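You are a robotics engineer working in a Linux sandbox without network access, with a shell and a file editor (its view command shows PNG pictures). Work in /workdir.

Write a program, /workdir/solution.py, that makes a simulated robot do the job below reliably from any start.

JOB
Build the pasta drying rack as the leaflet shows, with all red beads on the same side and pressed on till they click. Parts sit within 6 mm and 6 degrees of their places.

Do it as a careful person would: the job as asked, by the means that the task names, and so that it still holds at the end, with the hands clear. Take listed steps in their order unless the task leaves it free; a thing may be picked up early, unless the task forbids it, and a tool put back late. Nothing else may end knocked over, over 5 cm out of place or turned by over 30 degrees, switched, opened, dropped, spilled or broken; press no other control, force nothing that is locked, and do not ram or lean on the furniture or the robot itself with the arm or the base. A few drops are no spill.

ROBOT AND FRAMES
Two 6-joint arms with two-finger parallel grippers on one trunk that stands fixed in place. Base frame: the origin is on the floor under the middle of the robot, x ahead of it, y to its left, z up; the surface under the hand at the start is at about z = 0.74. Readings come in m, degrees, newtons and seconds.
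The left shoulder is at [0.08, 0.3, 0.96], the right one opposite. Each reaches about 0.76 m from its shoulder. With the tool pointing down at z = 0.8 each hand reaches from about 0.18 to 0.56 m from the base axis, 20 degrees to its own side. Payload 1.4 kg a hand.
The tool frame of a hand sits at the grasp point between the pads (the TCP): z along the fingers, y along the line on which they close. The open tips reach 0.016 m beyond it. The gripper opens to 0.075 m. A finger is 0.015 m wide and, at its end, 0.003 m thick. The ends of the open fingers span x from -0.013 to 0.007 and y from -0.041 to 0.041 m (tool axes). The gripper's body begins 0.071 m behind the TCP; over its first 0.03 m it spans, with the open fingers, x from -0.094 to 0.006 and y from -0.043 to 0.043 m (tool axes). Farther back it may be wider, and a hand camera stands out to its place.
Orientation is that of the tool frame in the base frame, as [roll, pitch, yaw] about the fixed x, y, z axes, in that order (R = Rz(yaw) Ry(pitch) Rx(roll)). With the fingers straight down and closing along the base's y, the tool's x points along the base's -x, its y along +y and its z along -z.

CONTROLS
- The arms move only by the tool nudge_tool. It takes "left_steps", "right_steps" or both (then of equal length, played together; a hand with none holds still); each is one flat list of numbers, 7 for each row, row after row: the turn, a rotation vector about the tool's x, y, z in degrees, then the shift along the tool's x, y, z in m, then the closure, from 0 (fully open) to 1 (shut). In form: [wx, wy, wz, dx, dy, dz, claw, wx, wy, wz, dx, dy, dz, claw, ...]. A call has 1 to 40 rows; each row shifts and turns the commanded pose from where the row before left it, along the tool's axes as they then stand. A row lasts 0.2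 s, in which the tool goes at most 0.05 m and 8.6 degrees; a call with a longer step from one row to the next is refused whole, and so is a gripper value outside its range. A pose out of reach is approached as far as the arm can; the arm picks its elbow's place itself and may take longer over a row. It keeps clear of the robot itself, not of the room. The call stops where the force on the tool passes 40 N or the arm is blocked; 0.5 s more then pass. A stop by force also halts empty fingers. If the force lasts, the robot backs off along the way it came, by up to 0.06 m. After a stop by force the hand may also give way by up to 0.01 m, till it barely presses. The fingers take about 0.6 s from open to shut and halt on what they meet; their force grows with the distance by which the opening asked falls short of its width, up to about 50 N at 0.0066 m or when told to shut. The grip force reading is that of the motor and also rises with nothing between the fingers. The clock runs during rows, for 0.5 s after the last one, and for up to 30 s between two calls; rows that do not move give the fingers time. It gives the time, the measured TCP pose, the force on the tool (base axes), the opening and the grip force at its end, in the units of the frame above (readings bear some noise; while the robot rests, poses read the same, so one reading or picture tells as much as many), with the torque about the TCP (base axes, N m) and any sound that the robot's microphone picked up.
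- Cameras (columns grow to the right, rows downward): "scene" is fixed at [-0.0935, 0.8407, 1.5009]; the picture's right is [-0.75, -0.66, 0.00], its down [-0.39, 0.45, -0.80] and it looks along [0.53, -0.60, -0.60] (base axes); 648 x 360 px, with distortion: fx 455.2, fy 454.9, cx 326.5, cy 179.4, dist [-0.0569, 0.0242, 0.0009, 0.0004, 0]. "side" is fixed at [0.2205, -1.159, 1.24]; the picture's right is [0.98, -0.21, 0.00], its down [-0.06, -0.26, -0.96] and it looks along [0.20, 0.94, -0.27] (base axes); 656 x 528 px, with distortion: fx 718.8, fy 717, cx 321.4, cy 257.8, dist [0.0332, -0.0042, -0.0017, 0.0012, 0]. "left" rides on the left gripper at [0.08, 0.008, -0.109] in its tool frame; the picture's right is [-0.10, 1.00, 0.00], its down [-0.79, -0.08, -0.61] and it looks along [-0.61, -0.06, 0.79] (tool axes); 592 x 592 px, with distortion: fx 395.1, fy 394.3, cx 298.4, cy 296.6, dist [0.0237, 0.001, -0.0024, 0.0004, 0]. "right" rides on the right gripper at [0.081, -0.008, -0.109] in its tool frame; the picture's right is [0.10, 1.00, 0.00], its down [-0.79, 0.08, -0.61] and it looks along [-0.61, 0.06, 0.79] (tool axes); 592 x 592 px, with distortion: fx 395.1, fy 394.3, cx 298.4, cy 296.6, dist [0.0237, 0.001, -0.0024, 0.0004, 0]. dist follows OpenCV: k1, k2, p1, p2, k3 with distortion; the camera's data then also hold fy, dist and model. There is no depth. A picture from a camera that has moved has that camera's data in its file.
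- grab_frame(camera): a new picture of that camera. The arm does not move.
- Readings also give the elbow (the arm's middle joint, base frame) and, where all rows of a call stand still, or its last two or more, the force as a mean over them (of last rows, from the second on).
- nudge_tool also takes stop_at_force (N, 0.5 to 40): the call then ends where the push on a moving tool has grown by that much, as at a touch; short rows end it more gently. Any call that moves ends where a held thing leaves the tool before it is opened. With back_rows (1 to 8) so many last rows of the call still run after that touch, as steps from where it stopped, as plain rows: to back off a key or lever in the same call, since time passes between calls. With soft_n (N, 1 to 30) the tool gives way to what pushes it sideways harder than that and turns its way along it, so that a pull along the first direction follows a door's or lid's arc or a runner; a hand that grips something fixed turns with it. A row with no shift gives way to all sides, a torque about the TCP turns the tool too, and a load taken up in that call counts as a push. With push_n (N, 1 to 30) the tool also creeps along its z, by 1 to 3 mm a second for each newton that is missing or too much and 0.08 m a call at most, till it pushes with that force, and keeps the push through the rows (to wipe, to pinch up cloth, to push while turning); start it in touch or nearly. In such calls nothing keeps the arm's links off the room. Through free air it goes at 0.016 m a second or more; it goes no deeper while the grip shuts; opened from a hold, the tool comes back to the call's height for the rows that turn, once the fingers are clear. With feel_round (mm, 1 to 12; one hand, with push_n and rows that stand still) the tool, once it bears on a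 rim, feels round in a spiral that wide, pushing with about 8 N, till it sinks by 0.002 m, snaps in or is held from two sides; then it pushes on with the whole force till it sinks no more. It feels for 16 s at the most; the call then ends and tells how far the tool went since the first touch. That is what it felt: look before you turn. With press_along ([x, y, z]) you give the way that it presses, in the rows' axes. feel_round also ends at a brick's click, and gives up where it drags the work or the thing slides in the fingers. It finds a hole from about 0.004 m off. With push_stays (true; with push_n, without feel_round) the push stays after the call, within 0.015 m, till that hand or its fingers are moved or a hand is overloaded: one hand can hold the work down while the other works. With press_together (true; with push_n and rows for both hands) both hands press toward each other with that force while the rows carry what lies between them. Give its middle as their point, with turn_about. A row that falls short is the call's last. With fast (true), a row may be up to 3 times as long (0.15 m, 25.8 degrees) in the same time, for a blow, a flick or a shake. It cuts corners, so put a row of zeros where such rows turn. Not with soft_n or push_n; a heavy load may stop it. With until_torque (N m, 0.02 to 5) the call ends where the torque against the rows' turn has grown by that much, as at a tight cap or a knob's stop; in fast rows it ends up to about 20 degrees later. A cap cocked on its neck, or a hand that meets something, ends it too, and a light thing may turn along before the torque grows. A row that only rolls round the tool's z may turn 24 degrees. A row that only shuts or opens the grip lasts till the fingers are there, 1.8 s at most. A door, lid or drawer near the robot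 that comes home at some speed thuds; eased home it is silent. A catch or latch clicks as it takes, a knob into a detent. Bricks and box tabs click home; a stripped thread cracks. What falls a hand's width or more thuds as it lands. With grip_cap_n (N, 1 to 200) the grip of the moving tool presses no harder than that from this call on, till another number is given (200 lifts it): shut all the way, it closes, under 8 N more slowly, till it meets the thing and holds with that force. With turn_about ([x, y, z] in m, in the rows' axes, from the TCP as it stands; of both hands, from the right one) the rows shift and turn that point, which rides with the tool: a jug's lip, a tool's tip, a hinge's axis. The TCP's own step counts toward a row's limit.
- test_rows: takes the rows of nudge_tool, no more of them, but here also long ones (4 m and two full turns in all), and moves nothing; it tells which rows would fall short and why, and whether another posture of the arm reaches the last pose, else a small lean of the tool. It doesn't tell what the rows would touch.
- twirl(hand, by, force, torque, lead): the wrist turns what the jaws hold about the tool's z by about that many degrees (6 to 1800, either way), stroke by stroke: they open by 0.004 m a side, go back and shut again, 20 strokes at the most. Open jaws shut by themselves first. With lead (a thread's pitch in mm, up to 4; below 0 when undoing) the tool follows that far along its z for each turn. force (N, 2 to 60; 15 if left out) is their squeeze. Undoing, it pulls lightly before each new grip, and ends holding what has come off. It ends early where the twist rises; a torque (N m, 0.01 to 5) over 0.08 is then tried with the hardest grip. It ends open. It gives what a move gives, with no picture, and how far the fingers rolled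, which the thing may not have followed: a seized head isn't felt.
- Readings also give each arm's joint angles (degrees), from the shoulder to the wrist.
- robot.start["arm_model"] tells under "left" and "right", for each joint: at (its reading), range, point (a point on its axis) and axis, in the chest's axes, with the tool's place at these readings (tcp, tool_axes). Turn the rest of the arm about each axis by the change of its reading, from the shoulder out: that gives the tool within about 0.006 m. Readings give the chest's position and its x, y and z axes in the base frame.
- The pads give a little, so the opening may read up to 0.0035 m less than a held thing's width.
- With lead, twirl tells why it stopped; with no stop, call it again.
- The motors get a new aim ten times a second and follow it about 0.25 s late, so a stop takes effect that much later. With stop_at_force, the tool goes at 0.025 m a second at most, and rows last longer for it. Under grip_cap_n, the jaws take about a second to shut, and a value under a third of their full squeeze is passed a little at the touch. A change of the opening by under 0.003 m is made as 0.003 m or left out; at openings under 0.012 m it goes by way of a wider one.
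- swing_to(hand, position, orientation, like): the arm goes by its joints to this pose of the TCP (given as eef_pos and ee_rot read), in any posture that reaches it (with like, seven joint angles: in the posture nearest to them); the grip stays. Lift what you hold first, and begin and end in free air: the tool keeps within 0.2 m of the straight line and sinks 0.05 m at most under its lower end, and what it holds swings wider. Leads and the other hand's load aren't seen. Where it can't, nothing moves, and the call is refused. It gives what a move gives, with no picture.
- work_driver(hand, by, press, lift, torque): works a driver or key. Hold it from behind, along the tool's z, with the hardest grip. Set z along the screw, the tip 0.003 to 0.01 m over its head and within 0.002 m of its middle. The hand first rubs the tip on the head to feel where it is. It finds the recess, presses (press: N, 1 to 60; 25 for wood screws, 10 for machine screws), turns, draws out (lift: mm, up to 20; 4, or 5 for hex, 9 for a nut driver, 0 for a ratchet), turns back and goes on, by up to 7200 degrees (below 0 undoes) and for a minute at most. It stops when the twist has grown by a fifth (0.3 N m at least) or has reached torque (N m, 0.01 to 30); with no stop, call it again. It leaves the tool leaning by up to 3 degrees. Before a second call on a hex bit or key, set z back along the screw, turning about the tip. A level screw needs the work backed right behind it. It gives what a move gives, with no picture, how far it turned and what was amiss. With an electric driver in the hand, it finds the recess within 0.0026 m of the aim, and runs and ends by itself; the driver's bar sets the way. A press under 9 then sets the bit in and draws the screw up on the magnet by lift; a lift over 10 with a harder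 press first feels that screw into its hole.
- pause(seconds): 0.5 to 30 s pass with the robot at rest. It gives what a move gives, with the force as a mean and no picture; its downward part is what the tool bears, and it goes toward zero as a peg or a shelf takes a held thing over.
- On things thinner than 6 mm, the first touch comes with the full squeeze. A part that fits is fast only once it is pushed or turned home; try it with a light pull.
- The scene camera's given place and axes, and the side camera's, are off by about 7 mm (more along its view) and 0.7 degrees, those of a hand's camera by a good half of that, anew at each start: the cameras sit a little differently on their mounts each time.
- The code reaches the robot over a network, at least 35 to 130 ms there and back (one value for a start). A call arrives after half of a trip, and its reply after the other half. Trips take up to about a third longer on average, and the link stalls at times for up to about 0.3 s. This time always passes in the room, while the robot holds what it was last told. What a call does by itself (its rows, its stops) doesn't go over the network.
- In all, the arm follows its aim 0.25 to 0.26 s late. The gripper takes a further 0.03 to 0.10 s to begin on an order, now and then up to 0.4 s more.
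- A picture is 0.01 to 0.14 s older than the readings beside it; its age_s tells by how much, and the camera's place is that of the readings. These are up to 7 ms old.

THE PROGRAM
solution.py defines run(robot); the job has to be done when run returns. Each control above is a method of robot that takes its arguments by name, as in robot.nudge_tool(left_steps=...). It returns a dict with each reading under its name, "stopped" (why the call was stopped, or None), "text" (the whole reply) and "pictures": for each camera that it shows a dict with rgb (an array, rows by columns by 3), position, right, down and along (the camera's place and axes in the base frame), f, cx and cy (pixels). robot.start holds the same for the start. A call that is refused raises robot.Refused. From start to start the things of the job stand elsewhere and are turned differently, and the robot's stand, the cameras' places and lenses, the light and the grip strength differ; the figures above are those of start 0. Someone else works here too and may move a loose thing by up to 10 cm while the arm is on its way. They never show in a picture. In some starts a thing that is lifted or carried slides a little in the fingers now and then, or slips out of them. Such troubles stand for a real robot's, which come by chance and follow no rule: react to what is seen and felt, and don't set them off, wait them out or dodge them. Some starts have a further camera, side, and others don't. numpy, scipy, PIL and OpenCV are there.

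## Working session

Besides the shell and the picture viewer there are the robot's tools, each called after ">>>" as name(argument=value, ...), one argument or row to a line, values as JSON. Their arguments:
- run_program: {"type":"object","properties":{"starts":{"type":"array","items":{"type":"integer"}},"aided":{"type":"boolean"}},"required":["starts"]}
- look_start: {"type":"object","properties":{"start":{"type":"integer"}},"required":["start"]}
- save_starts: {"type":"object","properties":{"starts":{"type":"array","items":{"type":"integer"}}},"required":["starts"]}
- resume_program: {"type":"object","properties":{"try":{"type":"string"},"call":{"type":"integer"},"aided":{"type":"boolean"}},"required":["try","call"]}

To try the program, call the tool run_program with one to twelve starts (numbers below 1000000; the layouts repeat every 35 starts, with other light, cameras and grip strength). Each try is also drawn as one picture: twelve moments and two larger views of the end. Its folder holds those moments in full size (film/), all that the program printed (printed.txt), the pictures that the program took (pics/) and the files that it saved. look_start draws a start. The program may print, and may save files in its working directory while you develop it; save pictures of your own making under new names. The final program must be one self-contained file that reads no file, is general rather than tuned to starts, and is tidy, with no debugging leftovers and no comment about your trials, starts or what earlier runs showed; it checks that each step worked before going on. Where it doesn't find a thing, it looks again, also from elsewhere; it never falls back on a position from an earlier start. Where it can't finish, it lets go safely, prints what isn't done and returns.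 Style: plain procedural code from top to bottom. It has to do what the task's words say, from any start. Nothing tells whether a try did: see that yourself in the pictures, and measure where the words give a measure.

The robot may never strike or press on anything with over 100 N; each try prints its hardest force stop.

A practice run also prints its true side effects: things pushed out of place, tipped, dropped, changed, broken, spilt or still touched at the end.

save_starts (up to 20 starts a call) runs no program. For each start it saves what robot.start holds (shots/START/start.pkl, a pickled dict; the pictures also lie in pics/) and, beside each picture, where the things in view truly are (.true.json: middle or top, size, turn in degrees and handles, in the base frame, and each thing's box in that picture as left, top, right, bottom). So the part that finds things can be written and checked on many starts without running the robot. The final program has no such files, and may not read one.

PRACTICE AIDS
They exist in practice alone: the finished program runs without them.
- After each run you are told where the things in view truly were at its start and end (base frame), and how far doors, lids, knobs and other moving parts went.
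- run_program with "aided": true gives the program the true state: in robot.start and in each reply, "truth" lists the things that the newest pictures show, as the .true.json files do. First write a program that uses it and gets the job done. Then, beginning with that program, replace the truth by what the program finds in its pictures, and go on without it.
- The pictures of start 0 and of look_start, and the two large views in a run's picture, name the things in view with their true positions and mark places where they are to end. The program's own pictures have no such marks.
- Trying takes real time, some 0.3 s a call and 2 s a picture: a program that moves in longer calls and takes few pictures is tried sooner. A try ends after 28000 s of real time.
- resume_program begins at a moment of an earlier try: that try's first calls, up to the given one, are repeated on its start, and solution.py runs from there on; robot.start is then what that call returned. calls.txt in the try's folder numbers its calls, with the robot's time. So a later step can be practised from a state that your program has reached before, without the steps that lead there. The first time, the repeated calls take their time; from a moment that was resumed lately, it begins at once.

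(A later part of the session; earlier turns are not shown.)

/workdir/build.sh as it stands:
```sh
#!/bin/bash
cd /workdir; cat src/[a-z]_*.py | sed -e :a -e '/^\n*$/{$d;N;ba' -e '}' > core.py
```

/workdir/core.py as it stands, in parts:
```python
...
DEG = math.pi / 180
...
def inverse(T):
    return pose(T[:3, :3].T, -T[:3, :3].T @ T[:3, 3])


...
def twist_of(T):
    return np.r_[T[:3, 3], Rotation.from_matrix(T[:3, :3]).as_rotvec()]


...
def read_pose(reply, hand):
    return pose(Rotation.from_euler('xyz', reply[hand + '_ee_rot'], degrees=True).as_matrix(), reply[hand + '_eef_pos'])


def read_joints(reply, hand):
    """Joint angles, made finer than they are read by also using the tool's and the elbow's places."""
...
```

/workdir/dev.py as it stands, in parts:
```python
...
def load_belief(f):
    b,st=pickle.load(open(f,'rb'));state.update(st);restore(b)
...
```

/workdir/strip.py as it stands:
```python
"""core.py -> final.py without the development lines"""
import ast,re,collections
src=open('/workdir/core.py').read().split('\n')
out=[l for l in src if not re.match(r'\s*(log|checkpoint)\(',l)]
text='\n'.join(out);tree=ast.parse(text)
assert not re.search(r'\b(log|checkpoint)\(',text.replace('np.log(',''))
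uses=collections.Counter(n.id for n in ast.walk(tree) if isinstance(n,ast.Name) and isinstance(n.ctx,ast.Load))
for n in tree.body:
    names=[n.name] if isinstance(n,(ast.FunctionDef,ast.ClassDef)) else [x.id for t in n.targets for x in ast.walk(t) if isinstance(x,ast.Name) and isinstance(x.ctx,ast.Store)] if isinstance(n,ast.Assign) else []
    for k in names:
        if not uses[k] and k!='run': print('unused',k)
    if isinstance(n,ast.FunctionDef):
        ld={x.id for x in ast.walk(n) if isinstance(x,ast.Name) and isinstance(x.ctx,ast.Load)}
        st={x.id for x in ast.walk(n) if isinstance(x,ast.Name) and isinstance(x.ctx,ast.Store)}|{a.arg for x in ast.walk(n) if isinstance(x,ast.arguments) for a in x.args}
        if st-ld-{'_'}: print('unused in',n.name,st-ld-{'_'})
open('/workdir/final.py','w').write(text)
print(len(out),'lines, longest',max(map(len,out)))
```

```bash
cd /workdir && grep -E "before|after|TROUBLE|FAILED|Traceback|>>|pushed" runs/052_start164/out.txt | cut -c1-200 | head -30; cat > t22.py <<'E'
from dev import *
load_belief('runs/051_start164/ck_1432.pkl')
def mean(R,a,b):
    D=[];last=None
    for n,k,r,c in R:
        if k!='nudge_tool':continue
        q=read_joints(r,'right')
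        if last is not None and a<=n<b and abs(q-last).max()>2 and (r['right_grasp_force']<15 or r['right_width']<0.005):
            D.append(twist_of(read_pose(r,'right')@inverse(c['right']))[3:]/DEG)
        last=q
    return len(D),np.mean(D,0).round(2)
for run in ('051','052'): print(run,mean(pickle.load(open('runs/%s_start164/rows.pkl'%run,'rb')),96,400))
E
python t22.py
```

```text
95 before left [ 12.59  26.66  74.08  32.81 -24.68  23.18]
96 after left [ 12.61  26.67  74.08  32.81 -24.68  23.19]
96 before right [ 2.96 69.35 47.67 52.31 47.69 82.55]
97 after right [ 2.94 69.33 47.71 52.29 47.69 82.55]
252   pushed [ 7.8 -0.1 -0.7 -0.1  0.   0.1]
277   pushed [ 6.5  1.  -2.3  0.3  0.3  0.2]
326   pushed [ 8.4 -1.  -0.4 -0.1  0.1  0. ]
345   pushed [ 8.4 -1.3 -1.3  0.2  0.2 -0.2]
051 (31, array([-1.52,  0.11, -0.22]))
052 (32, array([-0.32,  0.9 , -0.28]))
```

```bash
cd /workdir && ./build.sh && python strip.py && cp final.py solution.py && python -c "import solution" && grep -nE "open\(|pickle|truth|print\(|/workdir|import " solution.py; python -m pyflakes solution.py 2>&1 | head; grep -nE "^\s*#|  # " solution.py | grep -v -- "-----" | cut -c1-170; md5sum solution.py
```

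```text
2420 lines, longest 138
7:import contextlib
8:import itertools
9:import math
11:import cv2
12:import numpy as np
13:from scipy.spatial import ConvexHull
14:from scipy.spatial.transform import Rotation
2381:                print('Trying again, as %s.' % troubles[-1])
2398:            print('The %s hand is not clear: %s.' % (hand, trouble))
2416:        print('The rack is built.')
2418:        print('Stopped: %s. Not done: %s.' % (trouble, ', '.join(step[0] for step in to_do)))
python3.13: No module named pyflakes
22:state = {}      # robot, last reply, covariance, random numbers
23:arms = {}       # per hand: readings, command, estimated errors
24:frames = {}     # per thing and camera: parent, pose in the parent, place in the covariance, shape
125:STIFFNESS = np.array([80, 80, 80, 11, 11, 11]) * DEG        # N m per degree
217:PASSING = np.array([0.1, 0.05, 0.05, 0.1, 0.15, 0.1])      # deviation of the joints' passing errors
392:        # The readings are zeroed in the home posture: there the offsets turn the tool but don't shift it.
411:# A shape is a list of parts. A part has edges (two ends, the normals of two faces, whether it is a
412:# crease) and, if it is a solid, the planes of its convex hull and a block around it.
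476:          (-48, -66, 23), (-56, -94, 26), (-71, -94, 26))       # z, least x and thickness, in the tool's frame
568:JITTER = spread(0.3, 0.07)      # errors that all things in one picture share, as a shift of the camera
569:SWELL = 0.4 * MM                # round things look thinner or thicker by about this much, as the light falls
673:        if name in RODS:        # the edge of a rod does not show against another rod
799:KICK = np.array([2.4, 2.0, 1.7, 1.35, 1.5, 1.45])           # pulse that just moves a joint, in lags
800:KICK_GAIN = np.array([0.25, 0.55, 0.42, 0.35, 0.33, 0.36])  # step for each degree of pulse beyond that
999:# A pattern is a list of groups of points (mm) that should have a colour, or should not. Its first
1000:# point is the one that is put on pixels of that colour.
1003:           'red': (0.8, 0.07, 0.27, 0.16), 'pale': (-0.08, 0.19, 0.1, 0.11)}   # against the table's, and deviations
1004:TINTS = ((0, 0), (0.1, -0.06), (0.2, -0.04), (0.22, -0.18), (-0.08, 0.1))      # shade is redder, and glare paler
1041:RESTING = {'upright': [shift(0, 0, 0.008) @ rot_y(tilt) for tilt in (90, 72, 50, 30, 15)],     # how a dropped part may lie
1117:        T = T @ rot_z(180)      # the beads' bores face right
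1407:                # The farther a part is from the fingertips, the less exactly its place is known.
1645:        lag = (way[-1] - where(name))[:2, 3]       # the soft arm trails, and is led on by as much
1776:TILTS = (0, 8, 16, 24)      # far from the shoulder the hand has to lean, and the tray tips with it
1908:HOME = ROD_TIP - HEAD_HALF      # how far the tip lies beyond the first crossbar's outer face in the end
1909:HALFWAY, NEAR_SECOND, THROUGH = 88, 188, 228       # where the grip may be changed, and before and in the second crossbar
2179:BEAD_DEPTH = 12         # how far a bead goes onto its rod
2204:        sin, cos, depth = math.sin(pitch * DEG), math.cos(pitch * DEG), 6.3 - lean / 10      # the tips clear the rails
9aeaf7c03d08fddd855e725391733ef1  solution.py
```

>>> run_program(
  starts=[165,166,167,168,169,170,171,172,173,175,176,177],
)

```text
start 165: the program ran to its end; ended at 2293 s after 958 calls; force stops 0; side effects: none; picture: runs/053_start165/film.png
truly, at the start (base frame, m): pasta rack foot middle [0.51, 0.058, 0.766], turned -80.0 degrees; flour tray middle [0.376, 0.552, 0.749], turned -127.0 degrees; rack upright middle [0.423, 0.323, 0.867], turned -93.0 degrees; rack upright middle [0.422, 0.259, 0.867], turned -91.0 degrees; drying rod middle [0.439, -0.195, 0.763], turned -94.0 degrees; drying rod middle [0.437, -0.235, 0.763], turned -94.0 degrees; drying rod middle [0.434, -0.275, 0.763], turned -94.0 degrees; drying rod middle [0.432, -0.315, 0.763], turned -94.0 degrees; drying rod middle [0.429, -0.354, 0.763], turned -94.0 degrees; drying rod middle [0.427, -0.394, 0.763], turned -94.0 degrees; end bead middle [0.347, 0.177, 0.757], turned 173.0 degrees; end bead middle [0.341, 0.123, 0.757],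 turned 173.0 degrees; end bead middle [0.335, 0.07, 0.757], turned 173.0 degrees; end bead middle [0.328, 0.016, 0.757], turned 173.0 degrees; end bead middle [0.322, -0.038, 0.757], turned 173.0 degrees; end bead middle [0.317, -0.092, 0.757], turned -6.0 degrees
truly, at the end (base frame, m): pasta rack foot middle [0.539, 0.047, 0.766], turned -93.0 degrees; flour tray middle [0.539, 0.047, 0.767], turned 87.0 degrees; rack upright middle [0.546, 0.152, 0.873], turned -92.0 degrees; rack upright middle [0.533, -0.057, 0.873], turned -93.0 degrees; drying rod middle [0.639, 0.039, 0.972], turned -4.0 degrees; drying rod middle [0.599, 0.04, 0.972], turned -4.0 degrees; drying rod middle [0.559, 0.044, 0.972], turned -3.0 degrees; drying rod middle [0.52, 0.044, 0.972], turned -3.0 degrees; drying rod middle [0.48, 0.048, 0.972], turned -3.0 degrees; drying rod middle [0.439, 0.049, 0.972], turned -3.0 degrees; end bead middle [0.647, 0.167, 0.972], turned 176.0 degrees; end bead middle [0.447, 0.178, 0.972], turned 177.0 degrees; end bead middle [0.527, 0.172, 0.972], turned 177.0 degrees; end bead middle [0.607, 0.169, 0.972], turned 176.0 degrees; end bead middle [0.567, 0.172, 0.972], turned 177.0 degrees; end bead middle [0.486, 0.177, 0.972], turned 177.0 degrees
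The rack is built.

start 166: the program ran to its end; ended at 2000 s after 871 calls; force stops 0; side effects: none; picture: runs/053_start166/film.png
truly, at the start (base frame, m): pasta rack foot middle [0.535, 0.07, 0.766], turned -99.0 degrees; flour tray middle [0.455, 0.516, 0.749], turned 112.0 degrees; rack upright middle [0.558, 0.335, 0.867], turned -99.0 degrees; rack upright middle [0.548, 0.272, 0.867], turned -99.0 degrees; drying rod middle [0.528, -0.192, 0.763], turned -71.0 degrees; drying rod middle [0.542, -0.23, 0.763], turned -71.0 degrees; drying rod middle [0.555, -0.268, 0.763], turned -71.0 degrees; drying rod middle [0.568, -0.306, 0.763], turned -71.0 degrees; drying rod middle [0.581, -0.343, 0.763], turned -71.0 degrees; drying rod middle [0.594, -0.381, 0.763], turned -71.0 degrees; end bead middle [0.354, 0.197, 0.757], turned -179.0 degrees; end bead middle [0.355, 0.143, 0.757], turned -179.0 degrees; end bead middle [0.357, 0.089, 0.757], turned -179.0 degrees; end bead middle [0.358, 0.035, 0.757], turned -179.0 degrees; end bead middle [0.359, -0.019, 0.757], turned -179.0 degrees; end bead middle [0.362, -0.073, 0.757], turned 2.0 degrees
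truly, at the end (base frame, m): pasta rack foot middle [0.574, 0.058, 0.766], turned -92.0 degrees; flour tray middle [0.576, 0.058, 0.767], turned -92.0 degrees; rack upright middle [0.571, -0.047, 0.873], turned -92.0 degrees; rack upright middle [0.578, 0.163, 0.873], turned -92.0 degrees; drying rod middle [0.674, 0.05, 0.972], turned -2.0 degrees; drying rod middle [0.634, 0.052, 0.972], turned -2.0 degrees; drying rod middle [0.594, 0.052, 0.972], turned -2.0 degrees; drying rod middle [0.554, 0.056, 0.972], turned -2.0 degrees; drying rod middle [0.514, 0.055, 0.972], turned -2.0 degrees; drying rod middle [0.475, 0.057, 0.972], turned -2.0 degrees; end bead middle [0.638, 0.18, 0.972], turned 178.0 degrees; end bead middle [0.679, 0.178, 0.972], turned 178.0 degrees; end bead middle [0.518, 0.184, 0.972], turned 178.0 degrees; end bead middle [0.559, 0.184, 0.972], turned 178.0 degrees; end bead middle [0.598, 0.181, 0.972], turned 178.0 degrees; end bead middle [0.479, 0.186, 0.972], turned 178.0 degrees
The rack is built.

start 167: the program ran to its end; ended at 2129 s after 929 calls; force stops 0; side effects: none; picture: runs/053_start167/film.png
truly, at the start (base frame, m): pasta rack foot middle [0.581, 0.089, 0.766], turned 180.0 degrees; flour tray middle [0.429, 0.532, 0.749], turned -81.0 degrees; rack upright middle [0.589, 0.31, 0.867], turned -77.0 degrees; rack upright middle [0.604, 0.248, 0.867], turned -77.0 degrees; drying rod middle [0.495, -0.116, 0.763], turned -78.0 degrees; drying rod middle [0.504, -0.155, 0.763], turned -78.0 degrees; drying rod middle [0.512, -0.194, 0.763], turned -78.0 degrees; drying rod middle [0.521, -0.233, 0.763], turned -78.0 degrees; drying rod middle [0.529, -0.272, 0.763], turned -78.0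 degrees; drying rod middle [0.538, -0.311, 0.763], turned -78.0 degrees; end bead middle [0.411, 0.366, 0.757], turned 178.0 degrees; end bead middle [0.41, 0.312, 0.757], turned 178.0 degrees; end bead middle [0.409, 0.258, 0.757], turned 178.0 degrees; end bead middle [0.407, 0.204, 0.757], turned 178.0 degrees; end bead middle [0.406, 0.15, 0.757], turned 178.0 degrees; end bead middle [0.406, 0.096, 0.757], turned -1.0 degrees
truly, at the end (base frame, m): pasta rack foot middle [0.595, 0.055, 0.766], turned -98.0 degrees; flour tray middle [0.594, 0.056, 0.767], turned 82.0 degrees; rack upright middle [0.61, 0.157, 0.873], turned -98.0 degrees; rack upright middle [0.58, -0.048, 0.873], turned -99.0 degrees; drying rod middle [0.694, 0.037, 0.972], turned -9.0 degrees; drying rod middle [0.654, 0.042, 0.972], turned -9.0 degrees; drying rod middle [0.615, 0.047, 0.972], turned -9.0 degrees; drying rod middle [0.575, 0.053, 0.972], turned -9.0 degrees; drying rod middle [0.535, 0.061, 0.972], turned -8.0 degrees; drying rod middle [0.496, 0.067, 0.972], turned -9.0 degrees; end bead middle [0.515, 0.194, 0.972], turned 172.0 degrees; end bead middle [0.554, 0.188, 0.972], turned 172.0 degrees; end bead middle [0.673, 0.17, 0.972], turned 172.0 degrees; end bead middle [0.713, 0.164, 0.972], turned 172.0 degrees; end bead middle [0.634, 0.174, 0.972], turned 172.0 degrees; end bead middle [0.594, 0.18, 0.972], turned 172.0 degrees
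Trying again, as the rod 5 is not seen where it should be.
The rack is built.

start 168: the program ran to its end; ended at 2456 s after 1008 calls; force stops 0; side effects: none; picture: runs/053_start168/film.png
truly, at the start (base frame, m): pasta rack foot middle [0.526, 0.094, 0.766], turned 110.0 degrees; flour tray middle [0.428, 0.504, 0.749], turned -158.0 degrees; rack upright middle [0.529, 0.363, 0.867], turned -92.0 degrees; rack upright middle [0.527, 0.3, 0.867], turned -92.0 degrees; drying rod middle [0.418, -0.123, 0.763], turned -80.0 degrees; drying rod middle [0.425, -0.162, 0.763], turned -80.0 degrees; drying rod middle [0.433, -0.201, 0.763], turned -80.0 degrees; drying rod middle [0.44, -0.241, 0.763], turned -80.0 degrees; drying rod middle [0.447, -0.28, 0.763], turned -80.0 degrees; drying rod middle [0.454, -0.319, 0.763], turned -80.0 degrees; end bead middle [0.354, 0.319, 0.757], turned 172.0 degrees; end bead middle [0.347, 0.265, 0.757], turned 172.0 degrees; end bead middle [0.339, 0.212, 0.757], turned 172.0 degrees; end bead middle [0.332, 0.158, 0.757], turned 172.0 degrees; end bead middle [0.324, 0.105, 0.757], turned 172.0 degrees; end bead middle [0.318, 0.051, 0.757], turned -7.0 degrees
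truly, at the end (base frame, m): pasta rack foot middle [0.549, 0.099, 0.766], turned 94.0 degrees; flour tray middle [0.551, 0.097, 0.767], turned 94.0 degrees; rack upright middle [0.556, -0.006, 0.873], turned -87.0 degrees; rack upright middle [0.541, 0.203, 0.873], turned -85.0 degrees; drying rod middle [0.649, 0.101, 0.972], turned 4.0 degrees; drying rod middle [0.609, 0.099, 0.972], turned 4.0 degrees; drying rod middle [0.45, 0.091, 0.972], turned 4.0 degrees; drying rod middle [0.489, 0.09, 0.972], turned 4.0 degrees; drying rod middle [0.529, 0.093, 0.972], turned 4.0 degrees; drying rod middle [0.569, 0.096, 0.972], turned 4.0 degrees; end bead middle [0.44, 0.219, 0.972], turned -176.0 degrees; end bead middle [0.56, 0.224, 0.972], turned -176.0 degrees; end bead middle [0.64, 0.229, 0.972], turned -176.0 degrees; end bead middle [0.48, 0.219, 0.972], turned 4.0 degrees; end bead middle [0.52, 0.221, 0.972], turned -176.0 degrees; end bead middle [0.6, 0.227, 0.972], turned -176.0 degrees
Trying again, as the tray is not seen where it should be.
The rack is built.

start 169: the program ran to its end; ended at 2149 s after 929 calls; force stops 0; side effects: none; picture: runs/053_start169/film.png
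truly, at the start (base frame, m): pasta rack foot middle [0.565, 0.137, 0.766], turned -92.0 degrees; flour tray middle [0.621, 0.613, 0.749], turned 117.0 degrees; rack upright middle [0.607, 0.412, 0.867], turned -75.0 degrees; rack upright middle [0.623, 0.35, 0.867], turned -75.0 degrees; drying rod middle [0.512, -0.049, 0.763], turned -97.0 degrees; drying rod middle [0.508, -0.089, 0.763], turned -97.0 degrees; drying rod middle [0.503, -0.129, 0.763], turned -97.0 degrees; drying rod middle [0.498, -0.168, 0.763], turned -97.0 degrees; drying rod middle [0.494, -0.208, 0.763], turned -97.0 degrees; drying rod middle [0.489, -0.248, 0.763], turned -97.0 degrees; end bead middle [0.41, 0.385, 0.757], turned 172.0 degrees; end bead middle [0.403, 0.331, 0.757], turned 172.0 degrees; end bead middle [0.397, 0.277, 0.757], turned 172.0 degrees; end bead middle [0.39, 0.224, 0.757], turned 172.0 degrees; end bead middle [0.383, 0.17, 0.757], turned 172.0 degrees; end bead middle [0.377, 0.117, 0.757], turned -7.0 degrees
truly, at the end (base frame, m): pasta rack foot middle [0.59, 0.136, 0.766], turned -92.0 degrees; flour tray middle [0.59, 0.134, 0.767], turned 88.0 degrees; rack upright middle [0.587, 0.032, 0.873], turned -92.0 degrees; rack upright middle [0.593, 0.238, 0.873], turned -92.0 degrees; drying rod middle [0.69, 0.129, 0.972], turned -2.0 degrees; drying rod middle [0.649, 0.126, 0.972], turned -2.0 degrees; drying rod middle [0.61, 0.128, 0.972], turned -2.0 degrees; drying rod middle [0.57, 0.131, 0.972], turned -2.0 degrees; drying rod middle [0.53, 0.138, 0.972], turned -2.0 degrees; drying rod middle [0.49, 0.137, 0.972], turned -2.0 degrees; end bead middle [0.409, 0.385, 0.757], turned 172.0 degrees; end bead middle [0.533, 0.266, 0.973],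 turned 178.0 degrees; end bead middle [0.653, 0.254, 0.973], turned 178.0 degrees; end bead middle [0.574, 0.259, 0.973], turned 178.0 degrees; end bead middle [0.614, 0.256, 0.973], turned 178.0 degrees; end bead middle [0.694, 0.257, 0.973], turned 178.0 degrees
Trying again, as no arm can do it from there.
Trying again, as no arm can do it from there.
Trying again, as no arm can do it from there.
Trying again, as no arm can do it from there.
Trying again, as no arm can do it from there.
Trying again, as no arm can do it from there.
Trying again, as no arm can do it from there.
Stopped: no arm can do it from there. Not done: bead 6, last look at the tray, clearing the left hand, clearing the right hand.

start 170: the program ran to its end; ended at 874 s after 288 calls; force stops 0; side effects: none; picture: runs/053_start170/film.png
truly, at the start (base frame, m): pasta rack foot middle [0.502, -0.191, 0.766], turned -41.0 degrees; flour tray middle [0.767, 0.169, 0.749], turned 41.0 degrees; rack upright middle [0.584, 0.053, 0.867], turned -123.0 degrees; rack upright middle [0.549, 0.0, 0.867], turned -123.0 degrees; drying rod middle [0.334, -0.395, 0.763], turned -136.0 degrees; drying rod middle [0.305, -0.423, 0.763], turned -136.0 degrees; drying rod middle [0.276, -0.45, 0.763], turned -136.0 degrees; drying rod middle [0.247, -0.478, 0.763], turned -136.0 degrees; drying rod middle [0.218, -0.505, 0.763], turned -136.0 degrees; drying rod middle [0.189, -0.533, 0.763], turned -136.0 degrees; end bead middle [0.398, -0.018, 0.757], turned 137.0 degrees; end bead middle [0.361, -0.057, 0.757], turned 137.0 degrees; end bead middle [0.324, -0.097, 0.757], turned 137.0 degrees; end bead middle [0.287, -0.136, 0.757], turned 137.0 degrees; end bead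 middle [0.251, -0.176, 0.757], turned 137.0 degrees; end bead middle [0.215, -0.216, 0.757], turned -42.0 degrees
truly, at the end (base frame, m): pasta rack foot middle [0.524, -0.205, 0.766], turned -99.0 degrees; flour tray middle [0.521, -0.207, 0.767], turned 82.0 degrees; rack upright middle [0.54, -0.101, 0.873], turned -98.0 degrees; rack upright middle [0.508, -0.308, 0.873], turned -99.0 degrees; drying rod middle [0.333, -0.395, 0.763], turned -136.0 degrees; drying rod middle [0.305, -0.423, 0.763], turned -136.0 degrees; drying rod middle [0.276, -0.45, 0.763], turned -136.0 degrees; drying rod middle [0.247, -0.478, 0.763], turned -136.0 degrees; drying rod middle [0.218, -0.505, 0.763], turned -136.0 degrees; drying rod middle [0.189, -0.533, 0.763], turned -136.0 degrees; end bead middle [0.398, -0.018, 0.757], turned 137.0 degrees; end bead middle [0.361, -0.057, 0.757], turned 137.0 degrees; end bead middle [0.324, -0.097, 0.757], turned 137.0 degrees; end bead middle [0.287, -0.136, 0.757], turned 137.0 degrees; end bead middle [0.251, -0.176, 0.757], turned 137.0 degrees; end bead middle [0.215, -0.216, 0.757], turned -42.0 degrees
Trying again, as there is no free way for the right arm.
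Trying again, as there is no free way for the right arm.
Trying again, as there is no free way for the right arm.
Trying again, as there is no free way for the right arm.
Trying again, as there is no free way for the right arm.
Trying again, as there is no free way for the right arm.
Trying again, as there is no free way for the right arm.
Stopped: there is no free way for the right arm. Not done: rod 1, rod 2, rod 3, rod 4, rod 5, rod 6, bead 1, bead 2, bead 3, bead 4, bead 5, bead 6, last look at the tray, clearing the left hand, clearing the right hand.

start 171: the program ran to its end; ended at 2349 s after 1036 calls; force stops 0; side effects: none; picture: runs/053_start171/film.png
truly, at the start (base frame, m): pasta rack foot middle [0.628, -0.017, 0.766], turned -96.0 degrees; flour tray middle [0.728, 0.496, 0.749], turned 70.0 degrees; rack upright middle [0.628, 0.274, 0.867], turned -77.0 degrees; rack upright middle [0.642, 0.211, 0.867], turned -77.0 degrees; drying rod middle [0.566, -0.249, 0.763], turned -81.0 degrees; drying rod middle [0.572, -0.289, 0.763], turned -81.0 degrees; drying rod middle [0.579, -0.328, 0.763], turned -81.0 degrees; drying rod middle [0.585, -0.368, 0.763], turned -81.0 degrees; drying rod middle [0.591, -0.407, 0.763], turned -81.0 degrees; drying rod middle [0.597, -0.447, 0.763], turned -81.0 degrees; end bead middle [0.475, 0.134, 0.757], turned 178.0 degrees; end bead middle [0.473, 0.08, 0.757], turned 178.0 degrees; end bead middle [0.472, 0.026, 0.757], turned 178.0 degrees; end bead middle [0.471, -0.028, 0.757], turned 178.0 degrees; end bead middle [0.47, -0.082, 0.757], turned 178.0 degrees; end bead middle [0.47, -0.136, 0.757], turned -1.0 degrees
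truly, at the end (base frame, m): pasta rack foot middle [0.634, -0.018, 0.766], turned -93.0 degrees; flour tray middle [0.633, -0.016, 0.767], turned 87.0 degrees; rack upright middle [0.639, 0.087, 0.873], turned -93.0 degrees; rack upright middle [0.628, -0.122, 0.873], turned -94.0 degrees; drying rod middle [0.733, -0.027, 0.972], turned 177.0 degrees; drying rod middle [0.694, -0.025, 0.972], turned -3.0 degrees; drying rod middle [0.654, -0.023, 0.972], turned -3.0 degrees; drying rod middle [0.613, -0.021, 0.972], turned -3.0 degrees; drying rod middle [0.573, -0.016, 0.972], turned -3.0 degrees; drying rod middle [0.533, -0.014, 0.972], turned -3.0 degrees; end bead middle [0.741, 0.101, 0.972], turned 177.0 degrees; end bead middle [0.701, 0.103, 0.972], turned 177.0 degrees; end bead middle [0.579, 0.112, 0.972], turned 177.0 degrees; end bead middle [0.621, 0.108, 0.972], turned 177.0 degrees; end bead middle [0.661, 0.106, 0.972], turned 177.0 degrees; end bead middle [0.54, 0.115, 0.972], turned 177.0 degrees
Trying again, as the arm was stopped: stopped in row 8 (right hand): the arm was blocked; the commanded pose is now the measured one.
Trying again, as the bead 0 does not go in.
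The rack is built.

start 172: the program ran to its end; ended at 2151 s after 901 calls; force stops 0; side effects: none; picture: runs/053_start172/film.png
truly, at the start (base frame, m): pasta rack foot middle [0.508, 0.037, 0.766], turned 99.0 degrees; flour tray middle [0.639, 0.446, 0.749], turned 179.0 degrees; rack upright middle [0.541, 0.304, 0.867], turned -84.0 degrees; rack upright middle [0.548, 0.24, 0.867], turned -84.0 degrees; drying rod middle [0.5, -0.167, 0.763], turned -104.0 degrees; drying rod middle [0.49, -0.206, 0.763], turned -104.0 degrees; drying rod middle [0.48, -0.245, 0.763], turned -104.0 degrees; drying rod middle [0.471, -0.284, 0.763], turned -104.0 degrees; drying rod middle [0.461, -0.322, 0.763], turned -104.0 degrees; drying rod middle [0.451, -0.361, 0.763], turned -104.0 degrees; end bead middle [0.312, 0.184, 0.757], turned -168.0 degrees; end bead middle [0.324, 0.131, 0.757], turned -168.0 degrees; end bead middle [0.336, 0.079, 0.757], turned -168.0 degrees; end bead middle [0.347, 0.026, 0.757], turned -168.0 degrees; end bead middle [0.359, -0.027, 0.757], turned -168.0 degrees; end bead middle [0.372, -0.079, 0.757], turned 13.0 degrees
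truly, at the end (base frame, m): pasta rack foot middle [0.573, 0.049, 0.766], turned 94.0 degrees; flour tray middle [0.574, 0.05, 0.767], turned 95.0 degrees; rack upright middle [0.566, 0.153, 0.873], turned -86.0 degrees; rack upright middle [0.581, -0.056, 0.873], turned -87.0 degrees; drying rod middle [0.673, 0.051, 0.972], turned 4.0 degrees; drying rod middle [0.633, 0.049, 0.972], turned 4.0 degrees; drying rod middle [0.594, 0.045, 0.972], turned 4.0 degrees; drying rod middle [0.554, 0.044, 0.972], turned 4.0 degrees; drying rod middle [0.514, 0.042, 0.972], turned 4.0 degrees; drying rod middle [0.473, 0.039, 0.972], turned 4.0 degrees; end bead middle [0.664, 0.179, 0.972], turned -176.0 degrees; end bead middle [0.624, 0.177, 0.972], turned -176.0 degrees; end bead middle [0.585, 0.174, 0.972], turned -176.0 degrees; end bead middle [0.545, 0.172, 0.972], turned -176.0 degrees; end bead middle [0.505, 0.17, 0.972], turned -176.0 degrees; end bead middle [0.464, 0.167, 0.972], turned -176.0 degrees
The rack is built.

start 173: the program ran to its end; ended at 608 s after 297 calls; force stops 0; side effects: none; picture: runs/053_start173/film.png
truly, at the start (base frame, m): pasta rack foot middle [0.499, 0.057, 0.766], turned -97.0 degrees; flour tray middle [0.507, 0.49, 0.749], turned -3.0 degrees; rack upright middle [0.558, 0.326, 0.867], turned -84.0 degrees; rack upright middle [0.565, 0.263, 0.867], turned -84.0 degrees; drying rod middle [0.493, -0.184, 0.763], turned -82.0 degrees; drying rod middle [0.499, -0.223, 0.763], turned -82.0 degrees; drying rod middle [0.504, -0.263, 0.763], turned -82.0 degrees; drying rod middle [0.51, -0.302, 0.763], turned -82.0 degrees; drying rod middle [0.516, -0.342, 0.763], turned -82.0 degrees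; drying rod middle [0.521, -0.382, 0.763], turned -82.0 degrees; end bead middle [0.368, 0.307, 0.757], turned 175.0 degrees; end bead middle [0.363, 0.253, 0.757], turned 175.0 degrees; end bead middle [0.359, 0.199, 0.757], turned 175.0 degrees; end bead middle [0.354, 0.145, 0.757], turned 175.0 degrees; end bead middle [0.35, 0.091, 0.757], turned 175.0 degrees; end bead middle [0.347, 0.037, 0.757], turned -4.0 degrees
truly, at the end (base frame, m): pasta rack foot middle [0.557, 0.183, 0.766], turned -83.0 degrees; flour tray middle [0.506, 0.5, 0.749], turned 2.0 degrees; rack upright middle [0.545, 0.288, 0.873], turned -83.0 degrees; rack upright middle [0.569, 0.079, 0.873], turned -83.0 degrees; drying rod middle [0.493, -0.184, 0.763], turned -82.0 degrees; drying rod middle [0.499, -0.223, 0.763], turned -82.0 degrees; drying rod middle [0.504, -0.263, 0.763], turned -82.0 degrees; drying rod middle [0.51, -0.302, 0.763], turned -82.0 degrees; drying rod middle [0.516, -0.342, 0.763], turned -82.0 degrees; drying rod middle [0.521, -0.382, 0.763], turned -82.0 degrees; end bead middle [0.368, 0.307, 0.757], turned 175.0 degrees; end bead middle [0.363, 0.253, 0.757], turned 175.0 degrees; end bead middle [0.359, 0.199, 0.757], turned 175.0 degrees; end bead middle [0.354, 0.145, 0.757], turned 175.0 degrees; end bead middle [0.35, 0.091, 0.757], turned 175.0 degrees; end bead middle [0.347, 0.037, 0.757], turned -4.0 degrees
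Trying again, as the upright 1 does not go down.
Trying again, as the upright 1 does not go down.
Trying again, as the upright 1 is not seen where it should be.
Trying again, as the upright 1 is not seen where it should be.
Trying again, as the upright 1 is not seen where it should be.
Trying again, as the foot is not seen where it should be.
Trying again, as the foot is not found again.
Stopped: the foot is not seen where it should be. Not done: left upright, tray, rod 1, rod 2, rod 3, rod 4, rod 5, rod 6, bead 1, bead 2, bead 3, bead 4, bead 5, bead 6, last look at the tray, clearing the left hand, clearing the right hand.

start 175: the program ran to its end; ended at 2157 s after 952 calls; force stops 0; side effects: none; picture: runs/053_start175/film.png
truly, at the start (base frame, m): pasta rack foot middle [0.599, 0.105, 0.766], turned -130.0 degrees; flour tray middle [0.583, 0.586, 0.749], turned 146.0 degrees; rack upright middle [0.574, 0.376, 0.867], turned -98.0 degrees; rack upright middle [0.565, 0.313, 0.867], turned -98.0 degrees; drying rod middle [0.467, -0.11, 0.763], turned -99.0 degrees; drying rod middle [0.461, -0.15, 0.763], turned -99.0 degrees; drying rod middle [0.455, -0.189, 0.763], turned -99.0 degrees; drying rod middle [0.449, -0.229, 0.763], turned -99.0 degrees; drying rod middle [0.443, -0.268, 0.763], turned -99.0 degrees; drying rod middle [0.437, -0.308, 0.763], turned -99.0 degrees; end bead middle [0.408, 0.251, 0.757], turned 174.0 degrees; end bead middle [0.402, 0.197, 0.757], turned 174.0 degrees; end bead middle [0.396, 0.143, 0.757], turned 174.0 degrees; end bead middle [0.391, 0.09, 0.757], turned 174.0 degrees; end bead middle [0.385, 0.036, 0.757], turned 174.0 degrees; end bead middle [0.381, -0.018, 0.757],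 turned -6.0 degrees
truly, at the end (base frame, m): pasta rack foot middle [0.594, 0.063, 0.766], turned -102.0 degrees; flour tray middle [0.593, 0.063, 0.767], turned 78.0 degrees; rack upright middle [0.572, -0.039, 0.873], turned -103.0 degrees; rack upright middle [0.617, 0.165, 0.873], turned -102.0 degrees; drying rod middle [0.691, 0.037, 0.972], turned -13.0 degrees; drying rod middle [0.652, 0.045, 0.972], turned -13.0 degrees; drying rod middle [0.614, 0.057, 0.972], turned -13.0 degrees; drying rod middle [0.575, 0.065, 0.972], turned -13.0 degrees; drying rod middle [0.536, 0.074, 0.972], turned -12.0 degrees; drying rod middle [0.496, 0.083, 0.972], turned -13.0 degrees; end bead middle [0.603, 0.191, 0.972], turned 167.0 degrees; end bead middle [0.68, 0.17, 0.972], turned 167.0 degrees; end bead middle [0.719, 0.162, 0.972], turned 167.0 degrees; end bead middle [0.642, 0.182, 0.972], turned 168.0 degrees; end bead middle [0.563, 0.199, 0.972], turned 168.0 degrees; end bead middle [0.524, 0.209, 0.972], turned 167.0 degrees
Trying again, as the foot is not seen where it should be.
Trying again, as the arm was stopped: stopped in row 8 (left hand): the held thing left the tool; the commanded pose is now the measured one.
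The rack is built.

start 176: the program ran to its end; ended at 2220 s after 904 calls; force stops 0; side effects: none; picture: runs/053_start176/film.png
truly, at the start (base frame, m): pasta rack foot middle [0.58, -0.013, 0.766], turned 87.0 degrees; flour tray middle [0.499, 0.494, 0.749], turned -41.0 degrees; rack upright middle [0.514, 0.3, 0.867], turned -103.0 degrees; rack upright middle [0.5, 0.238, 0.867], turned -103.0 degrees; drying rod middle [0.549, -0.216, 0.763], turned -102.0 degrees; drying rod middle [0.54, -0.255, 0.763], turned -102.0 degrees; drying rod middle [0.532, -0.294, 0.763], turned -102.0 degrees; drying rod middle [0.523, -0.333, 0.763], turned -102.0 degrees; drying rod middle [0.515, -0.372, 0.763], turned -102.0 degrees; drying rod middle [0.507, -0.411, 0.763], turned -102.0 degrees; end bead middle [0.403, 0.133, 0.757], turned 171.0 degrees; end bead middle [0.395, 0.08, 0.757], turned 171.0 degrees; end bead middle [0.386, 0.026, 0.757], turned 171.0 degrees; end bead middle [0.378, -0.027, 0.757], turned 171.0 degrees; end bead middle [0.37, -0.08, 0.757], turned 171.0 degrees; end bead middle [0.363, -0.134, 0.757], turned -8.0 degrees
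truly, at the end (base frame, m): pasta rack foot middle [0.576, 0.018, 0.766], turned 81.0 degrees; flour tray middle [0.577, 0.021, 0.767], turned -99.0 degrees; rack upright middle [0.56, -0.085, 0.873], turned -100.0 degrees; rack upright middle [0.593, 0.122, 0.873], turned -99.0 degrees; drying rod middle [0.674, -0.002, 0.972], turned -9.0 degrees; drying rod middle [0.635, 0.005, 0.972], turned -9.0 degrees; drying rod middle [0.596, 0.011, 0.972], turned -9.0 degrees; drying rod middle [0.556, 0.018, 0.972], turned -9.0 degrees; drying rod middle [0.516, 0.026, 0.972], turned -9.0 degrees; drying rod middle [0.478, 0.033, 0.972], turned -9.0 degrees; end bead middle [0.695, 0.124, 0.972], turned 171.0 degrees; end bead middle [0.576, 0.145, 0.972], turned 171.0 degrees; end bead middle [0.499, 0.16, 0.972], turned 171.0 degrees; end bead middle [0.656, 0.131, 0.972], turned 171.0 degrees; end bead middle [0.536, 0.152, 0.972], turned 171.0 degrees; end bead middle [0.616, 0.138, 0.972], turned 171.0 degrees
The rack is built.

start 177: the program ran to its end; ended at 2078 s after 879 calls; force stops 0; side effects: none; picture: runs/053_start177/film.png
truly, at the start (base frame, m): pasta rack foot middle [0.584, 0.116, 0.766], turned -105.0 degrees; flour tray middle [0.559, 0.541, 0.749], turned 29.0 degrees; rack upright middle [0.55, 0.377, 0.867], turned -90.0 degrees; rack upright middle [0.55, 0.313, 0.867], turned -90.0 degrees; drying rod middle [0.497, -0.147, 0.763], turned -73.0 degrees; drying rod middle [0.508, -0.186, 0.763], turned -73.0 degrees; drying rod middle [0.52, -0.224, 0.763], turned -73.0 degrees; drying rod middle [0.531, -0.262, 0.763], turned -73.0 degrees; drying rod middle [0.543, -0.301, 0.763], turned -73.0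 degrees; drying rod middle [0.555, -0.339, 0.763], turned -73.0 degrees; end bead middle [0.39, 0.213, 0.757], turned 176.0 degrees; end bead middle [0.387, 0.159, 0.757], turned 176.0 degrees; end bead middle [0.384, 0.105, 0.757], turned 176.0 degrees; end bead middle [0.381, 0.052, 0.757], turned 176.0 degrees; end bead middle [0.377, -0.002, 0.757], turned 176.0 degrees; end bead middle [0.375, -0.056, 0.757], turned -3.0 degrees
truly, at the end (base frame, m): pasta rack foot middle [0.59, 0.093, 0.766], turned -92.0 degrees; flour tray middle [0.59, 0.093, 0.767], turned -91.0 degrees; rack upright middle [0.587, -0.011, 0.873], turned -92.0 degrees; rack upright middle [0.593, 0.198, 0.873], turned -90.0 degrees; drying rod middle [0.69, 0.088, 0.972], turned -2.0 degrees; drying rod middle [0.65, 0.089, 0.972], turned -2.0 degrees; drying rod middle [0.61, 0.089, 0.972], turned -2.0 degrees; drying rod middle [0.57, 0.09, 0.972], turned -2.0 degrees; drying rod middle [0.53, 0.09, 0.972], turned -1.0 degrees; drying rod middle [0.49, 0.093, 0.972], turned -2.0 degrees; end bead middle [0.654, 0.217, 0.972], turned 178.0 degrees; end bead middle [0.693, 0.216, 0.972], turned 178.0 degrees; end bead middle [0.533, 0.219, 0.972], turned 179.0 degrees; end bead middle [0.614, 0.218, 0.972], turned 178.0 degrees; end bead middle [0.574, 0.219, 0.972], turned 178.0 degrees; end bead middle [0.494, 0.222, 0.972], turned 178.0 degrees
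The rack is built.
```

```bash
cd /workdir && md5sum solution.py final.py && ls runs/053_start173 runs/053_start173/film && ls runs/053_start173/pics | wc -l && ls runs/053_start173/pics | head -8 && head -5 runs/053_start173/calls.txt
```

```text
9aeaf7c03d08fddd855e725391733ef1  solution.py
9aeaf7c03d08fddd855e725391733ef1  final.py
runs/053_start173:
calls.txt
film
film.png
pics
printed.txt
solution.py

runs/053_start173/film:
00_0s.png
01_35s.png
02_68s.png
03_86s.png
04_140s.png
05_176s.png
06_224s.png
07_282s.png
08_349s.png
09_413s.png
10_506s.png
11_608s.png
150
000_left.json
000_left.png
000_right.json
000_right.png
000_scene.json
000_scene.png
000_side.json
000_side.png
1 5.0 s nudge_tool
2 5.1 s grab_frame
3 11.3 s nudge_tool
4 11.4 s grab_frame
5 15.7 s nudge_tool
```

View /workdir/runs/053_start173/film.png

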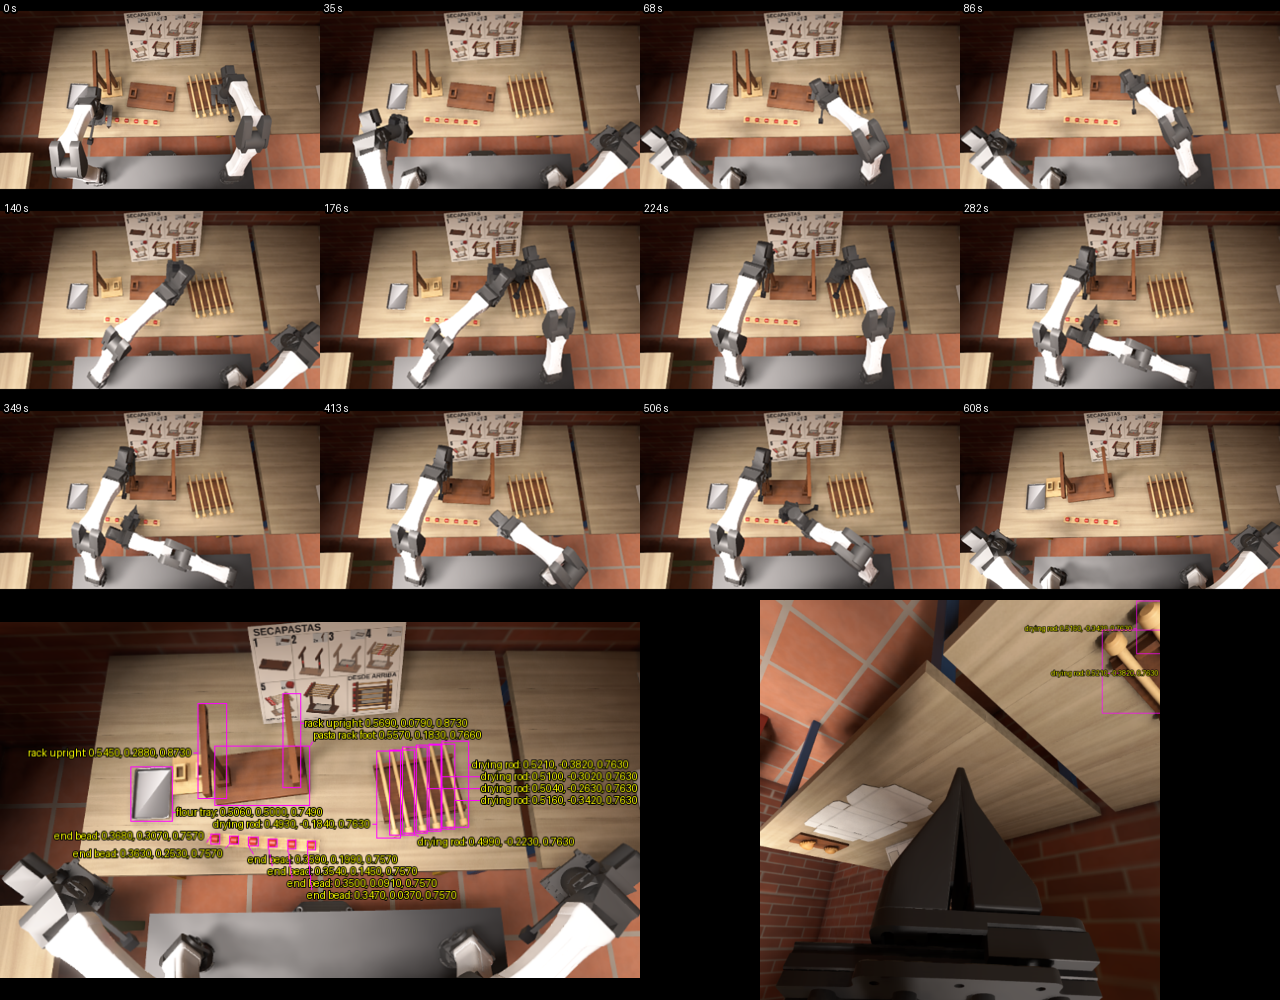

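```bash
cd /workdir && cat mont.py | head -30; ls runs/053_start173/pics | grep png | tr '\n' ' '; awk '{printf "%s:%s:%s ", $1,$2,substr($4,1,1)}' runs/053_start173/calls.txt | cut -c1-4200
```

```text
import cv2,numpy as np,sys
def mont(files,cols=3,out='tmp/m.png',rot=True,scale=1):
    ims=[]
    for f in files:
        im=cv2.imread(f) if isinstance(f,str) else f
        if im is None: continue
        if rot and im.shape[0]==im.shape[1]: im=im[::-1,::-1].copy()
        if scale!=1: im=cv2.resize(im,None,fx=scale,fy=scale,interpolation=cv2.INTER_CUBIC if scale>1 else cv2.INTER_AREA)
        if isinstance(f,str): cv2.putText(im,f.split('/')[-1],(5,15),0,0.5,(0,255,255),1)
        ims.append(im)
    H=max(i.shape[0] for i in ims);W=max(i.shape[1] for i in ims)
    rows=(len(ims)+cols-1)//cols;M=np.zeros((rows*H,cols*W,3),np.uint8)
    for k,i in enumerate(ims): M[k//cols*H:k//cols*H+i.shape[0],k%cols*W:k%cols*W+i.shape[1]]=i
    cv2.imwrite(out,M)
if __name__=='__main__':
    import argparse
    p=argparse.ArgumentParser();p.add_argument('files',nargs='+');p.add_argument('-c',type=int,default=3);p.add_argument('-o',default='tmp/m.png');p.add_argument('-s',type=float,default=1);p.add_argument('-n',action='store_true')
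    a=p.parse_args();mont(a.files,a.c,a.o,not a.n,a.s)
000_left.png 000_right.png 000_scene.png 000_side.png 003_right.png 006_right.png 008_right.png 014_left.png 017_left.png 019_left.png 027_right.png 029_right.png 032_right.png 040_right.png 043_left.png 045_left.png 050_left.png 053_left.png 062_right.png 063_left.png 072_right.png 084_right.png 086_right.png 092_right.png 094_right.png 096_right.png 098_right.png 102_right.png 103_left.png 106_left.png 108_left.png 112_left.png 120_left.png 127_right.png 128_left.png 133_right.png 136_right.png 150_right.png 164_right.png 166_right.png 168_right.png 170_right.png 174_right.png 175_left.png 183_right.png 197_right.png 210_right.png 224_right.png 226_right.png 228_right.png 230_right.png 235_right.png 236_left.png 238_right.png 239_left.png 241_right.png 242_left.png 244_right.png 245_left.png 246_side.png 247_scene.png 248_right.png 249_left.png 253_right.png 255_right.png 257_scene.png 259_right.png 261_right.png 263_scene.png 265_right.png 267_right.png 269_scene.png 274_right.png 275_left.png 277_left.png 1:5.0:n 2:5.1:g 3:11.3:n 4:11.4:g 5:15.7:n 6:15.7:g 7:26.9:n 8:30.4:n 9:35.2:n 10:35.3:g 11:41.8:n 12:41.9:g 13:44.3:n 14:44.4:g 15:52.6:n 16:59.8:n 17:68.5:n 18:70.8:n 19:70.9:g 20:72.8:n 21:72.9:g 22:74.9:n 23:75.0:g 24:76.7:n 25:80.1:n 26:82.3:n 27:83.9:n 28:86.3:n 29:87.4:g 30:100.4:n 31:100.4:g 32:102.5:n 33:102.6:g 34:103.9:n 35:106.3:n 36:107.5:n 37:107.5:g 38:109.2:n 39:111.3:n 40:111.4:g 41:120.8:n 42:123.8:n 43:139.7:n 44:150.3:n 45:151.7:n 46:151.8:g 47:151.8:g 48:153.6:n 49:154.8:n 50:155.9:n 51:157.2:n 52:158.3:n 53:159.6:n 54:160.7:n 55:160.8:g 56:162.1:n 57:163.3:n 58:164.4:n 59:165.7:n 60:166.9:n 61:168.1:n 62:169.4:n 63:170.6:n 64:171.8:n 65:173.0:n 66:173.1:g 67:174.4:n 68:174.5:g 69:175.7:n 70:176.9:n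 71:178.1:n 72:179.3:n 73:179.4:g 74:181.2:n 75:181.3:g 76:183.0:n 77:183.1:g 78:184.8:n 79:184.8:g 80:186.5:n 81:189.5:n 82:189.6:g 83:189.7:g 84:198.9:n 85:199.0:g 86:200.9:n 87:201.0:g 88:202.3:n 89:204.5:n 90:205.7:n 91:205.8:g 92:207.0:n 93:208.2:n 94:209.5:n 95:210.7:n 96:212.3:n 97:214.3:n 98:214.4:g 99:223.8:n 100:240.6:n 101:249.2:n 102:251.8:n 103:251.8:g 104:251.9:g 105:253.7:n 106:254.9:n 107:256.1:n 108:256.1:g 109:257.4:n 110:258.6:n 111:258.6:g 112:260.0:n 113:261.2:n 114:262.4:n 115:263.6:n 116:264.8:n 117:266.0:n 118:267.2:n 119:268.4:n 120:269.6:n 121:270.8:n 122:272.0:n 123:273.2:n 124:273.3:g 125:274.5:n 126:275.7:n 127:276.9:n 128:278.1:n 129:279.3:n 130:280.5:n 131:281.7:n 132:282.9:n 133:284.1:n 134:285.3:n 135:286.5:n 136:287.7:n 137:287.8:g 138:289.6:n 139:289.7:g 140:291.8:n 141:291.9:g 142:293.5:n 143:293.6:g 144:296.1:n 145:297.6:n 146:301.3:g 147:301.4:g 148:303.5:n 149:304.7:n 150:305.9:n 151:307.1:n 152:308.3:n 153:309.5:n 154:310.7:n 155:310.8:g 156:312.0:n 157:313.3:n 158:314.5:n 159:315.7:n 160:316.9:n 161:318.1:n 162:319.4:n 163:320.6:n 164:321.8:n 165:323.0:n 166:324.2:n 167:325.4:n 168:325.5:g 169:326.7:n 170:327.9:n 171:329.1:n 172:330.3:n 173:331.5:n 174:332.7:n 175:334.1:n 176:335.3:n 177:336.5:n 178:337.7:n 179:338.9:n 180:338.9:g 181:340.2:n 182:341.4:n 183:342.6:n 184:343.8:n 185:345.0:n 186:346.2:n 187:347.4:n 188:348.6:n 189:349.8:n 190:351.0:n 191:352.2:n 192:353.4:n 193:353.5:g 194:355.4:n 195:355.5:g 196:357.1:n 197:357.2:g 198:358.9:n 199:359.0:g 200:361.3:n 201:362.9:n 202:369.5:n 203:369.6:g 204:369.7:g 205:372.0:n 206:375.4:g 207:375.5:g 208:377.8:n 209:381.2:g 210:381.3:g 211:383.5:n 212:387.6:g 213:387.8:g 214:388.7:g 215:388.8:g 216:388.9:g 217:389.0:g 218:412.6:n 219:419.4:n 220:419.4:g 221:425.9:n 222:425.9:g 223:431.0:n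 224:431.1:g 225:442.8:n 226:442.9:g 227:448.9:n 228:449.0:g 229:453.2:n 230:453.3:g 231:464.3:n 232:464.3:g 233:470.2:n 234:470.2:g 235:474.9:n 236:475.0:g 237:483.7:n 238:497.4:n 239:505.8:n 240:505.9:g 241:506.0:g 242:517.1:n 243:517.2:g 244:518.6:n 245:519.8:n 246:521.0:n 247:522.2:n 248:523.4:n 249:524.6:n 250:525.8:n 251:527.0:n 252:528.2:n 253:529.4:n 254:530.6:n 255:531.8:n 256:533.0:n 257:534.2:n 258:535.4:n 259:536.6:n 260:537.8:n 261:538.9:n 262:540.1:n 263:541.3:n 264:542.5:n 265:543.7:n 266:544.9:n 267:546.1:n 268:547.3:n 269:548.5:n 270:549.7:n 271:550.9:n 272:552.1:n 273:553.3:n 274:554.5:n 275:555.7:n 276:556.9:n 277:558.1:n 278:559.3:n 279:560.5:n 280:561.8:n 281:563.0:n 282:564.2:n 283:565.5:n 284:566.6:n 285:567.8:n 286:569.0:n 287:570.2:n 288:571.4:n 289:572.7:n 290:573.9:n 291:575.1:n 292:577.9:n 293:579.5:n 294:582.3:n 295:590.5:n 296:600.7:n 297:607.9:n 
```

```bash
cd /workdir/runs/053_start173/pics && python ../../../mont.py 127_right.png 128_left.png 133_right.png 164_right.png 166_right.png 168_right.png 170_right.png 174_right.png 175_left.png 226_right.png 228_right.png 230_right.png 235_right.png 238_right.png 241_right.png 244_right.png -c 4 -s 0.6 -o /workdir/tmp/m.png
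```

```text
(no output)
```

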